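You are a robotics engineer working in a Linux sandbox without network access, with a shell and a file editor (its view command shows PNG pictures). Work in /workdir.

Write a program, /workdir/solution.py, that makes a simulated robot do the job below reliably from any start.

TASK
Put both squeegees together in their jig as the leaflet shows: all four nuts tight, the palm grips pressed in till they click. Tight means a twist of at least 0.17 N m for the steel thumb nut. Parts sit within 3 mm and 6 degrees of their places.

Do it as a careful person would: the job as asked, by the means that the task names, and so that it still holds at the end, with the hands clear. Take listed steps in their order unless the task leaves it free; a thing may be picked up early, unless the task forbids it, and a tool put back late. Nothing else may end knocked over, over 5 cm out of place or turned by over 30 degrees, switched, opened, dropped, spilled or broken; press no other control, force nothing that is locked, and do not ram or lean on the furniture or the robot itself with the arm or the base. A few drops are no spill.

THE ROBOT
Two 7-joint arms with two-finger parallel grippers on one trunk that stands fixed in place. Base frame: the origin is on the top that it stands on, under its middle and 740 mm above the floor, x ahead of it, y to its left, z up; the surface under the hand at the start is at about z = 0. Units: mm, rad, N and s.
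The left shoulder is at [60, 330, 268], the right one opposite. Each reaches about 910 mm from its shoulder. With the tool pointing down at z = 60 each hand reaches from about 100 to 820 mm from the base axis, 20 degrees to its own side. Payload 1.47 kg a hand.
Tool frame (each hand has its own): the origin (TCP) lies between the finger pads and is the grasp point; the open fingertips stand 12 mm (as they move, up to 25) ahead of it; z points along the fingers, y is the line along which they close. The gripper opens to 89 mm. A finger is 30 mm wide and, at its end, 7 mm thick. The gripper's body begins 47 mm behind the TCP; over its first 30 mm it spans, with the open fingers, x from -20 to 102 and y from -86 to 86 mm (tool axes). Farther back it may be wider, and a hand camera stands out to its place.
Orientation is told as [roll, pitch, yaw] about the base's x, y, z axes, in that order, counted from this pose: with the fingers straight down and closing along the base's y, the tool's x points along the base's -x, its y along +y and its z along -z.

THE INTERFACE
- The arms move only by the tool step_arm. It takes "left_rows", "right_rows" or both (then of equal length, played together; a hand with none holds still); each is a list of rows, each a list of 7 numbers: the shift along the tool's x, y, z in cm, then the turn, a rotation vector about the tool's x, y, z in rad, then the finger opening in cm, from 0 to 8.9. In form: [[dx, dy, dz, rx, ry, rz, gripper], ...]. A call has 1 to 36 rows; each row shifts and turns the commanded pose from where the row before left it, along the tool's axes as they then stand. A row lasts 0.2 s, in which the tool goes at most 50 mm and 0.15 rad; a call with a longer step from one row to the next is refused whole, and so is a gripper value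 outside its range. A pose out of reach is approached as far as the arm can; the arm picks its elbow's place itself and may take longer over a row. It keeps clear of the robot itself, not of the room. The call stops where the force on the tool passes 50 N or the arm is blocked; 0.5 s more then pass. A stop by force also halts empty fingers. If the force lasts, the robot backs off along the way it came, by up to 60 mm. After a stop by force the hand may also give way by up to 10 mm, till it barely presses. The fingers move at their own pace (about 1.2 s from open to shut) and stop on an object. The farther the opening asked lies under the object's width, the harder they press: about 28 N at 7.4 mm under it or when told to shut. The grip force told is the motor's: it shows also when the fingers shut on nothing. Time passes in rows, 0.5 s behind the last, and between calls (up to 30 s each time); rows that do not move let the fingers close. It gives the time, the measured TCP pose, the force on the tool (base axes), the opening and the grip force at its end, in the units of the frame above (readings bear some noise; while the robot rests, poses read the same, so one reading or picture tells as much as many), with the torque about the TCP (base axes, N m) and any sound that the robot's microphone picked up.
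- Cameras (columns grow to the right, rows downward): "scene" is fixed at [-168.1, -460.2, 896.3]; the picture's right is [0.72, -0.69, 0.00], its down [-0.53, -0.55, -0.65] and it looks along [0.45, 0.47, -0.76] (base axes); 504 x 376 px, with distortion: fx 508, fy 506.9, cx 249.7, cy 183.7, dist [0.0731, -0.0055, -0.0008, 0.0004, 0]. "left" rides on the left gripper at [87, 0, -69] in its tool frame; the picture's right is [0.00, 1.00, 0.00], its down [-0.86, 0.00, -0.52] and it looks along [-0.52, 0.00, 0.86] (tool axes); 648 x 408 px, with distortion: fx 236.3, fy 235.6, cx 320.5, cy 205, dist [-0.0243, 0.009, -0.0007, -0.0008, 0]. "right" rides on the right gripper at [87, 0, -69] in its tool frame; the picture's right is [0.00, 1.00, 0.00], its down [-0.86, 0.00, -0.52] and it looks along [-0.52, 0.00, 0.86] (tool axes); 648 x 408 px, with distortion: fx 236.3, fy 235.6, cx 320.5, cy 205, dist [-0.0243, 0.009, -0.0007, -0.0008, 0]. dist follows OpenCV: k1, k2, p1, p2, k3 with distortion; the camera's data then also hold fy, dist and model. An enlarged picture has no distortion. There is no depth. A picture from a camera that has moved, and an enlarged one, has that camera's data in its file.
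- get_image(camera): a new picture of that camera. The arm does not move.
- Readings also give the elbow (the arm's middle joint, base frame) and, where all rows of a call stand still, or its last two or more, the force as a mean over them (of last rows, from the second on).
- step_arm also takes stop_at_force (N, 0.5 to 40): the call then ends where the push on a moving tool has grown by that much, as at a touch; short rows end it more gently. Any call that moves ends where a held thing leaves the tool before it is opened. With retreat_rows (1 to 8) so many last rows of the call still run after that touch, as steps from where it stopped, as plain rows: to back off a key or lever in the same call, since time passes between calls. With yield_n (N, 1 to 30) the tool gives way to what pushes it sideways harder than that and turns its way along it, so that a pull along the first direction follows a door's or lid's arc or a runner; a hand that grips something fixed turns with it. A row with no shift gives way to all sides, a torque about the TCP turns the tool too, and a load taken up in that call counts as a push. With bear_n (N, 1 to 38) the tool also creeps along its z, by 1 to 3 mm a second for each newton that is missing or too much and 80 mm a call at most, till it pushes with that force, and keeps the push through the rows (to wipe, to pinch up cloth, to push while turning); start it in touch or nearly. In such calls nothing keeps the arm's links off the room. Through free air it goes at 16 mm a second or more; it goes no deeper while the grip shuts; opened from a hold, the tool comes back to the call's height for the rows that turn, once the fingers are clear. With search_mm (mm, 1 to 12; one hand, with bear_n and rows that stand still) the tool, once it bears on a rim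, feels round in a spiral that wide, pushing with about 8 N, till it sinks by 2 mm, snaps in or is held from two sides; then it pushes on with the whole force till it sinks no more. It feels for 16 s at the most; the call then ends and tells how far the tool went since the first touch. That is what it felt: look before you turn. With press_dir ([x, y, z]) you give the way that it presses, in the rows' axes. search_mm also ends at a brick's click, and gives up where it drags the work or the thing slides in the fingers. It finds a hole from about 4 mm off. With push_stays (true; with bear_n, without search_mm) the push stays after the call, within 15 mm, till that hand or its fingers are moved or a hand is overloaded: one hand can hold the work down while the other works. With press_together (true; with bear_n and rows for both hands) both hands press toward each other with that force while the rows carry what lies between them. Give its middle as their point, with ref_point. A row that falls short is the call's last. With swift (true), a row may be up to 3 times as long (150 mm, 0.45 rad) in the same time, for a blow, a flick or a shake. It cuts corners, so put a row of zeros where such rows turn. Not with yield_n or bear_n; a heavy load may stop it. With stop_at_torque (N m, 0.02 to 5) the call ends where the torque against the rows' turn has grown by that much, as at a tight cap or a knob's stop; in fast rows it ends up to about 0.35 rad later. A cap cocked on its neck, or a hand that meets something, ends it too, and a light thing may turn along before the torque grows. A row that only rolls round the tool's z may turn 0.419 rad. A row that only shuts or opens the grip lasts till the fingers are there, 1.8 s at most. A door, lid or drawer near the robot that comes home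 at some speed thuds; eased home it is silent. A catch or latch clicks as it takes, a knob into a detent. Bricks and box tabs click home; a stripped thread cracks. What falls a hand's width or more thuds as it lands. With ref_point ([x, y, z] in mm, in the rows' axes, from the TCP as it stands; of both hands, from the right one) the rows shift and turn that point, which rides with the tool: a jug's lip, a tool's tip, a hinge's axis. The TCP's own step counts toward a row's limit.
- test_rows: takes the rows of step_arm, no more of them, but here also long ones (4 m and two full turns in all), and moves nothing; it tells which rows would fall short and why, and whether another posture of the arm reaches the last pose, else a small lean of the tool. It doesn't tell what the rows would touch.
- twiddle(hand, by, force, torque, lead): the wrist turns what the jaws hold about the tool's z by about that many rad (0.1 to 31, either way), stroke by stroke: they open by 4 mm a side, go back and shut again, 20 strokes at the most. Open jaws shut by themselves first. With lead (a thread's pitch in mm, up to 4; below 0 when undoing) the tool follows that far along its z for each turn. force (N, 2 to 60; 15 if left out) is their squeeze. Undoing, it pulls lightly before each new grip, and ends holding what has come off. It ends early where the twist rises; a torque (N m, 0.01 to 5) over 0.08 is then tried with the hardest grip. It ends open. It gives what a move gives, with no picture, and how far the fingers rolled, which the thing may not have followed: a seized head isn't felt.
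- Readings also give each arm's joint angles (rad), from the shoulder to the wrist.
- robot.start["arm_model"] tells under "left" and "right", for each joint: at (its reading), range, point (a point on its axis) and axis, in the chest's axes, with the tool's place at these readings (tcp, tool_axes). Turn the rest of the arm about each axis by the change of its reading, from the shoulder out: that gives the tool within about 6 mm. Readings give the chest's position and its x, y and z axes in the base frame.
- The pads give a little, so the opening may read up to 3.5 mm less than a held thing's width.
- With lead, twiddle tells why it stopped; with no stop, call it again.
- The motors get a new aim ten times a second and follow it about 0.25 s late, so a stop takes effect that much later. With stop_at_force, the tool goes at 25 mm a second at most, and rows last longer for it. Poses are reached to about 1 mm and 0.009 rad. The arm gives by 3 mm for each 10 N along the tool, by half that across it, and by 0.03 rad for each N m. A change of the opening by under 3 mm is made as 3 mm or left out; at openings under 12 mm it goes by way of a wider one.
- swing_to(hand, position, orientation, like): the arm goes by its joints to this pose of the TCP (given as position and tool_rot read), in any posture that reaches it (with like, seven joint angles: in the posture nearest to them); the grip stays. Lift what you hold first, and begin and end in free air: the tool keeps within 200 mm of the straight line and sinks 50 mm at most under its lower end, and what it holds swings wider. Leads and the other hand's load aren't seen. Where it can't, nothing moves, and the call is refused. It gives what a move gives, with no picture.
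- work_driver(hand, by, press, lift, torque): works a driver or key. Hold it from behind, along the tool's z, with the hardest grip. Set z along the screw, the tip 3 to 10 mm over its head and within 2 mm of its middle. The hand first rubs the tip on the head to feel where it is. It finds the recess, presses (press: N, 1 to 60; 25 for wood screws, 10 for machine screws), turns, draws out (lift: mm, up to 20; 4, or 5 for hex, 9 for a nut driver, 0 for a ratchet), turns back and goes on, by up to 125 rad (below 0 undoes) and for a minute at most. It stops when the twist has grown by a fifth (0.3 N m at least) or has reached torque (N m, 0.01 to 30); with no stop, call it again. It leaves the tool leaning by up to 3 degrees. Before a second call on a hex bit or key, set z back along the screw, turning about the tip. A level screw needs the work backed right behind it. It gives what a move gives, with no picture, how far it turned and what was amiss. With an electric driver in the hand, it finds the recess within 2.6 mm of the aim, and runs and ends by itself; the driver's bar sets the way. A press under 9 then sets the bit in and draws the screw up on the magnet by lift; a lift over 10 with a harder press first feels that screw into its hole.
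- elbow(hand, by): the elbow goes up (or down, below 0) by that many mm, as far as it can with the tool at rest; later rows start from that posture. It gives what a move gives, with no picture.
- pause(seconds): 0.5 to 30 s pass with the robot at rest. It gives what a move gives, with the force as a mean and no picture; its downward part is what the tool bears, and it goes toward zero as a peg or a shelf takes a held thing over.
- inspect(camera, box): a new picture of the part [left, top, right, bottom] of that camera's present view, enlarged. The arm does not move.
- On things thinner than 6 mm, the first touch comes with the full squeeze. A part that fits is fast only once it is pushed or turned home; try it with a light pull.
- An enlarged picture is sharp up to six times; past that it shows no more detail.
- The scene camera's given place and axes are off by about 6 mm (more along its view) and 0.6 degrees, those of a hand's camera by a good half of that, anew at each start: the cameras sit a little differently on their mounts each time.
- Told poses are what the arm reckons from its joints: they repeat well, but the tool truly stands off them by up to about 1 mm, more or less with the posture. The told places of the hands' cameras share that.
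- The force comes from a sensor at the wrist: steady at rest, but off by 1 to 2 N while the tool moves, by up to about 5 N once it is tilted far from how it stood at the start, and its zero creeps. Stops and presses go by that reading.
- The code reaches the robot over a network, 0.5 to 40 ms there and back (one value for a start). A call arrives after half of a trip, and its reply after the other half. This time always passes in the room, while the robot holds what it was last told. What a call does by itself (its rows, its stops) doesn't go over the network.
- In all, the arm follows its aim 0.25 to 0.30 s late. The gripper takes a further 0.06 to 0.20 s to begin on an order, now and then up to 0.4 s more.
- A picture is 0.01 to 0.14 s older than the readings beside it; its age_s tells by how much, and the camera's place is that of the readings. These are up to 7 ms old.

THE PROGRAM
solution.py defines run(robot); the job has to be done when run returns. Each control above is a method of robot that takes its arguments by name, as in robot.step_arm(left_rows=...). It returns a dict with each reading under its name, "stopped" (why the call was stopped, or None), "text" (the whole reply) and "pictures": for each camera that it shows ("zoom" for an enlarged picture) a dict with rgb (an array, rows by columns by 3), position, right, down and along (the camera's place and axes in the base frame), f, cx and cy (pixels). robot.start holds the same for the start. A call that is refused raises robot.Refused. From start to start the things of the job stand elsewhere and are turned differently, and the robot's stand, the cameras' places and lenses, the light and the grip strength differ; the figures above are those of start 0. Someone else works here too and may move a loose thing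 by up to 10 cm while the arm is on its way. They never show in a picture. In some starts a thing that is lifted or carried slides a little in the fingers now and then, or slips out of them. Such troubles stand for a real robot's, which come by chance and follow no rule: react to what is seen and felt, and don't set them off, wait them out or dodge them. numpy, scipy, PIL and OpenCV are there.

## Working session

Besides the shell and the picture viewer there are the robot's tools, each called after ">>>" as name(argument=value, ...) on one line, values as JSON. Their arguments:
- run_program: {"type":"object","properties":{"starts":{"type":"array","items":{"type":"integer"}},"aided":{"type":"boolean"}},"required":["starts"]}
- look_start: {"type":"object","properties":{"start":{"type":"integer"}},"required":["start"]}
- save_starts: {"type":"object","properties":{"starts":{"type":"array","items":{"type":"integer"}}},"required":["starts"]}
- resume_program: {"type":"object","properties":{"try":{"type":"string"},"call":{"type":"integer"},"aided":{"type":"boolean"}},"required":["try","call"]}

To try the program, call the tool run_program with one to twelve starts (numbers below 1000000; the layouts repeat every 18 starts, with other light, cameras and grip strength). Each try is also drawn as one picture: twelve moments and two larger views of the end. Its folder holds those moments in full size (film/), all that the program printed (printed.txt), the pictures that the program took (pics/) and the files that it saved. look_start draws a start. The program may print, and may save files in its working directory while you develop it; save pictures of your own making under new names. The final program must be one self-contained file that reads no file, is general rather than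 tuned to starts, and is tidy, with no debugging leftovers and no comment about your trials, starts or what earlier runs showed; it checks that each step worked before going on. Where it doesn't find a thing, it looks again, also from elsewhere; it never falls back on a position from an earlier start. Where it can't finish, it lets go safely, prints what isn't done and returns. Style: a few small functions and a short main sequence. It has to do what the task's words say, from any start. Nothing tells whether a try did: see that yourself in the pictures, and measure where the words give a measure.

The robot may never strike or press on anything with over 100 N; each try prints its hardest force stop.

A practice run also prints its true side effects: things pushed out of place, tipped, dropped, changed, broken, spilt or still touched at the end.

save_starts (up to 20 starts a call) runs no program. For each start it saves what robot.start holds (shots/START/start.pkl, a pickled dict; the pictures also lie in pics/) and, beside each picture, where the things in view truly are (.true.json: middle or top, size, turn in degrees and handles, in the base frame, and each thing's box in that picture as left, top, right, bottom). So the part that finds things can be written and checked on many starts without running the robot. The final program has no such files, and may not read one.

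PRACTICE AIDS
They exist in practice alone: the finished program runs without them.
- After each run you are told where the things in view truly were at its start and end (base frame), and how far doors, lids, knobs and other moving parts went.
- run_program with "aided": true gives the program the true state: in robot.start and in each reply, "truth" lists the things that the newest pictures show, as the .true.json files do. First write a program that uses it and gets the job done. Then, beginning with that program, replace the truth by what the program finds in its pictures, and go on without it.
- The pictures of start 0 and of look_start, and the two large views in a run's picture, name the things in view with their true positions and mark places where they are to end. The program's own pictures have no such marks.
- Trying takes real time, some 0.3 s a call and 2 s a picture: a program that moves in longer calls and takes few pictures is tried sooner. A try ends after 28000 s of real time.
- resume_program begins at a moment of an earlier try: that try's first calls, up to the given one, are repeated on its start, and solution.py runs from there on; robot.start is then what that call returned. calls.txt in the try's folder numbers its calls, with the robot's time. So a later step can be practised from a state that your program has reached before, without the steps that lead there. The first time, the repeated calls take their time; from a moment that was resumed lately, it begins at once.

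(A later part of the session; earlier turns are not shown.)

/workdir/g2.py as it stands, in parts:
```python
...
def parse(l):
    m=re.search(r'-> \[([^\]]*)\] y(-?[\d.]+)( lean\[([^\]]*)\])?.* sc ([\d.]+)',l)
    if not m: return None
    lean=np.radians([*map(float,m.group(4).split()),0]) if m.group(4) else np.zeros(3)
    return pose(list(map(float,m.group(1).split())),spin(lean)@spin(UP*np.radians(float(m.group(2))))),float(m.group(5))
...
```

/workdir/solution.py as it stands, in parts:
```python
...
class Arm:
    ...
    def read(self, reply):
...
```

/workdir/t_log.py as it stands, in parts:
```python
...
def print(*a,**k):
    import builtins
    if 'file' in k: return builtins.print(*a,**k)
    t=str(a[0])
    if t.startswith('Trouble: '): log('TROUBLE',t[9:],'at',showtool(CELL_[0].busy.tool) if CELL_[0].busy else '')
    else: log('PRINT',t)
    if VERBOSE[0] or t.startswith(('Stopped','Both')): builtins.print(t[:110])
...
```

View /workdir/v/m1.png

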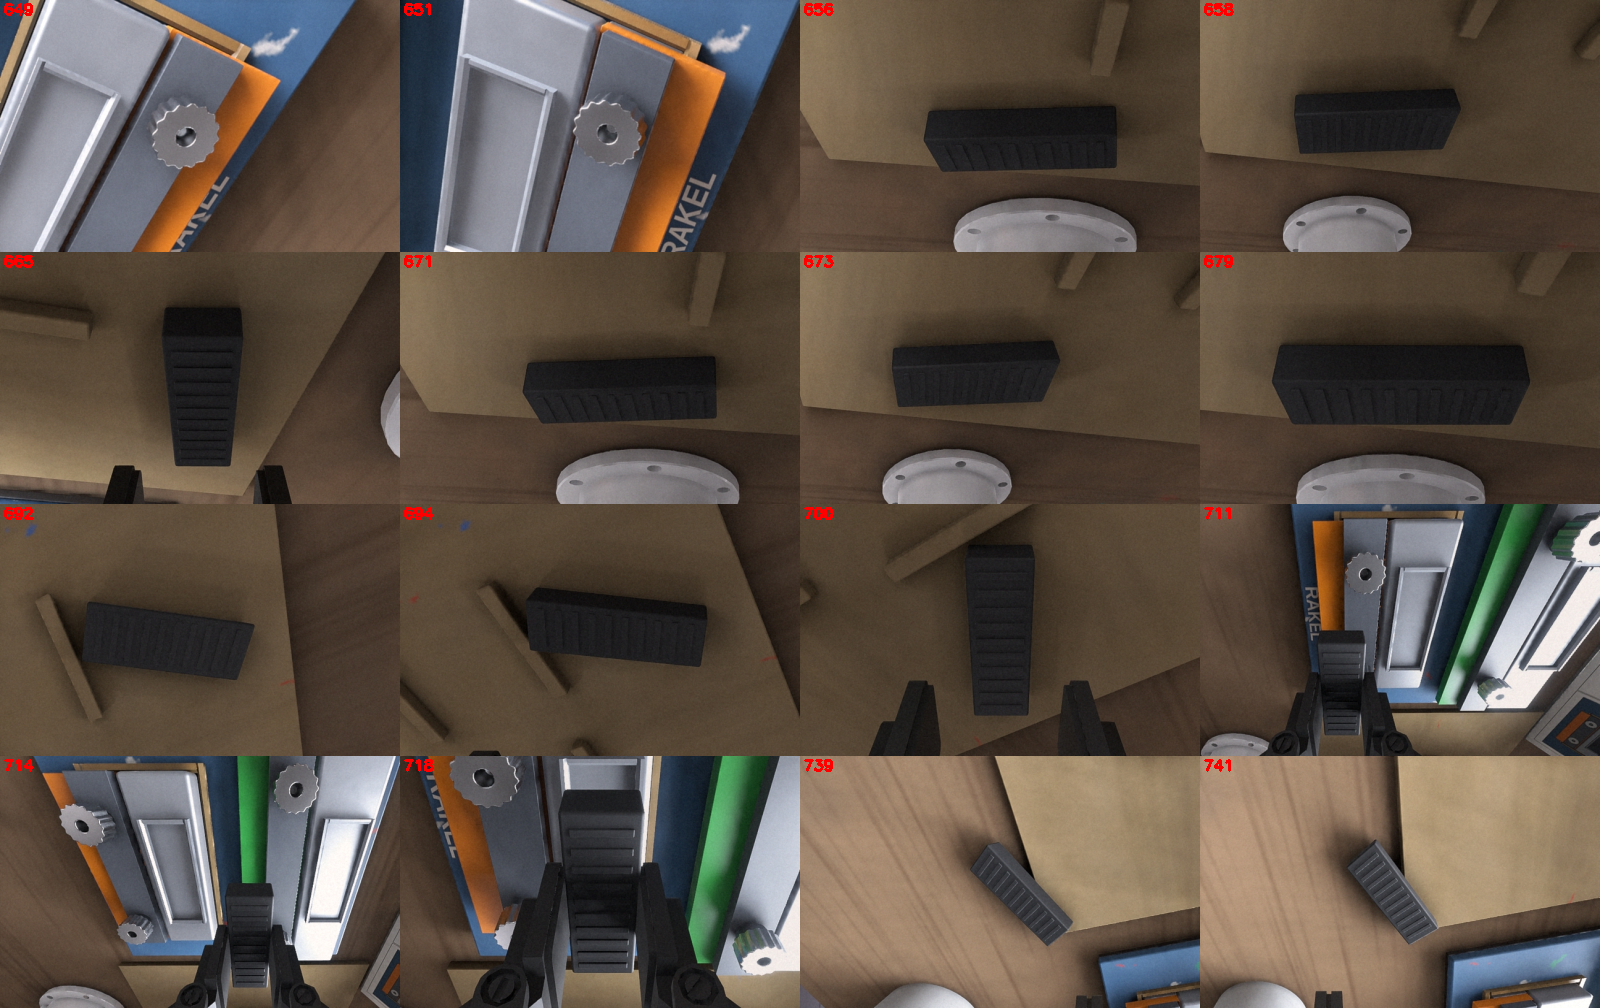

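```bash
cd /workdir && python3 -c "import ast;ast.parse(open('solution.py').read());print('parses')" && grep -nE "open\(|pickle|imwrite|imread|truth|np\.load" solution.py; for d in runs/039_start*; do cmp -s solution.py $d/solution.py && s=same || s=DIFFERENT; echo "== $d ($s)"; sort $d/printed.txt | uniq -c; done
```

```text
parses
== runs/039_start1080 (same)
      1 Both squeegees are put together.
      1 Trouble: the left arm was stopped: stopped in row 2 (left hand): the held thing left the tool; the commanded pose is now the measured one
== runs/039_start1081 (same)
      1 Both squeegees are put together.
== runs/039_start1082 (same)
      1 Both squeegees are put together.
      1 Trouble: the thumb nut slipped out of the fingers
== runs/039_start1083 (same)
      1 Both squeegees are put together.
== runs/039_start1084 (same)
      1 Both squeegees are put together.
== runs/039_start1085 (same)
      1 Both squeegees are put together.
      1 Trouble: the left arm was stopped: stopped in row 2 (left hand): the held thing left the tool; the commanded pose is now the measured one
== runs/039_start1087 (same)
      1 Both squeegees are put together.
      1 Trouble: the right arm does not get down far enough
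== runs/039_start1088 (same)
      1 Both squeegees are put together.
== runs/039_start1089 (same)
      1 Both squeegees are put together.
== runs/039_start1093 (same)
      1 Both squeegees are put together.
      3 Trouble: no arm can take the thumb nut to its place
      1 Trouble: the thumb nut slipped out of the fingers
== runs/039_start1095 (same)
      1 Both squeegees are put together.
      3 Trouble: the orange rubber slipped out of the fingers
      1 Trouble: the short clamp strip is no longer where it was
      1 Trouble: the short clamp strip slipped out of the fingers
      1 Trouble: the short holder is no longer where it was
== runs/039_start1097 (same)
      1 Stopped, since the jig, the leaflet or the rubbers are not to be seen. Not fitted: short holder, long holder, orange rubber, green rubber, short clamp strip, long clamp strip, thumb nut, thumb nut, thumb nut, thumb nut, palm grip, palm grip.
```

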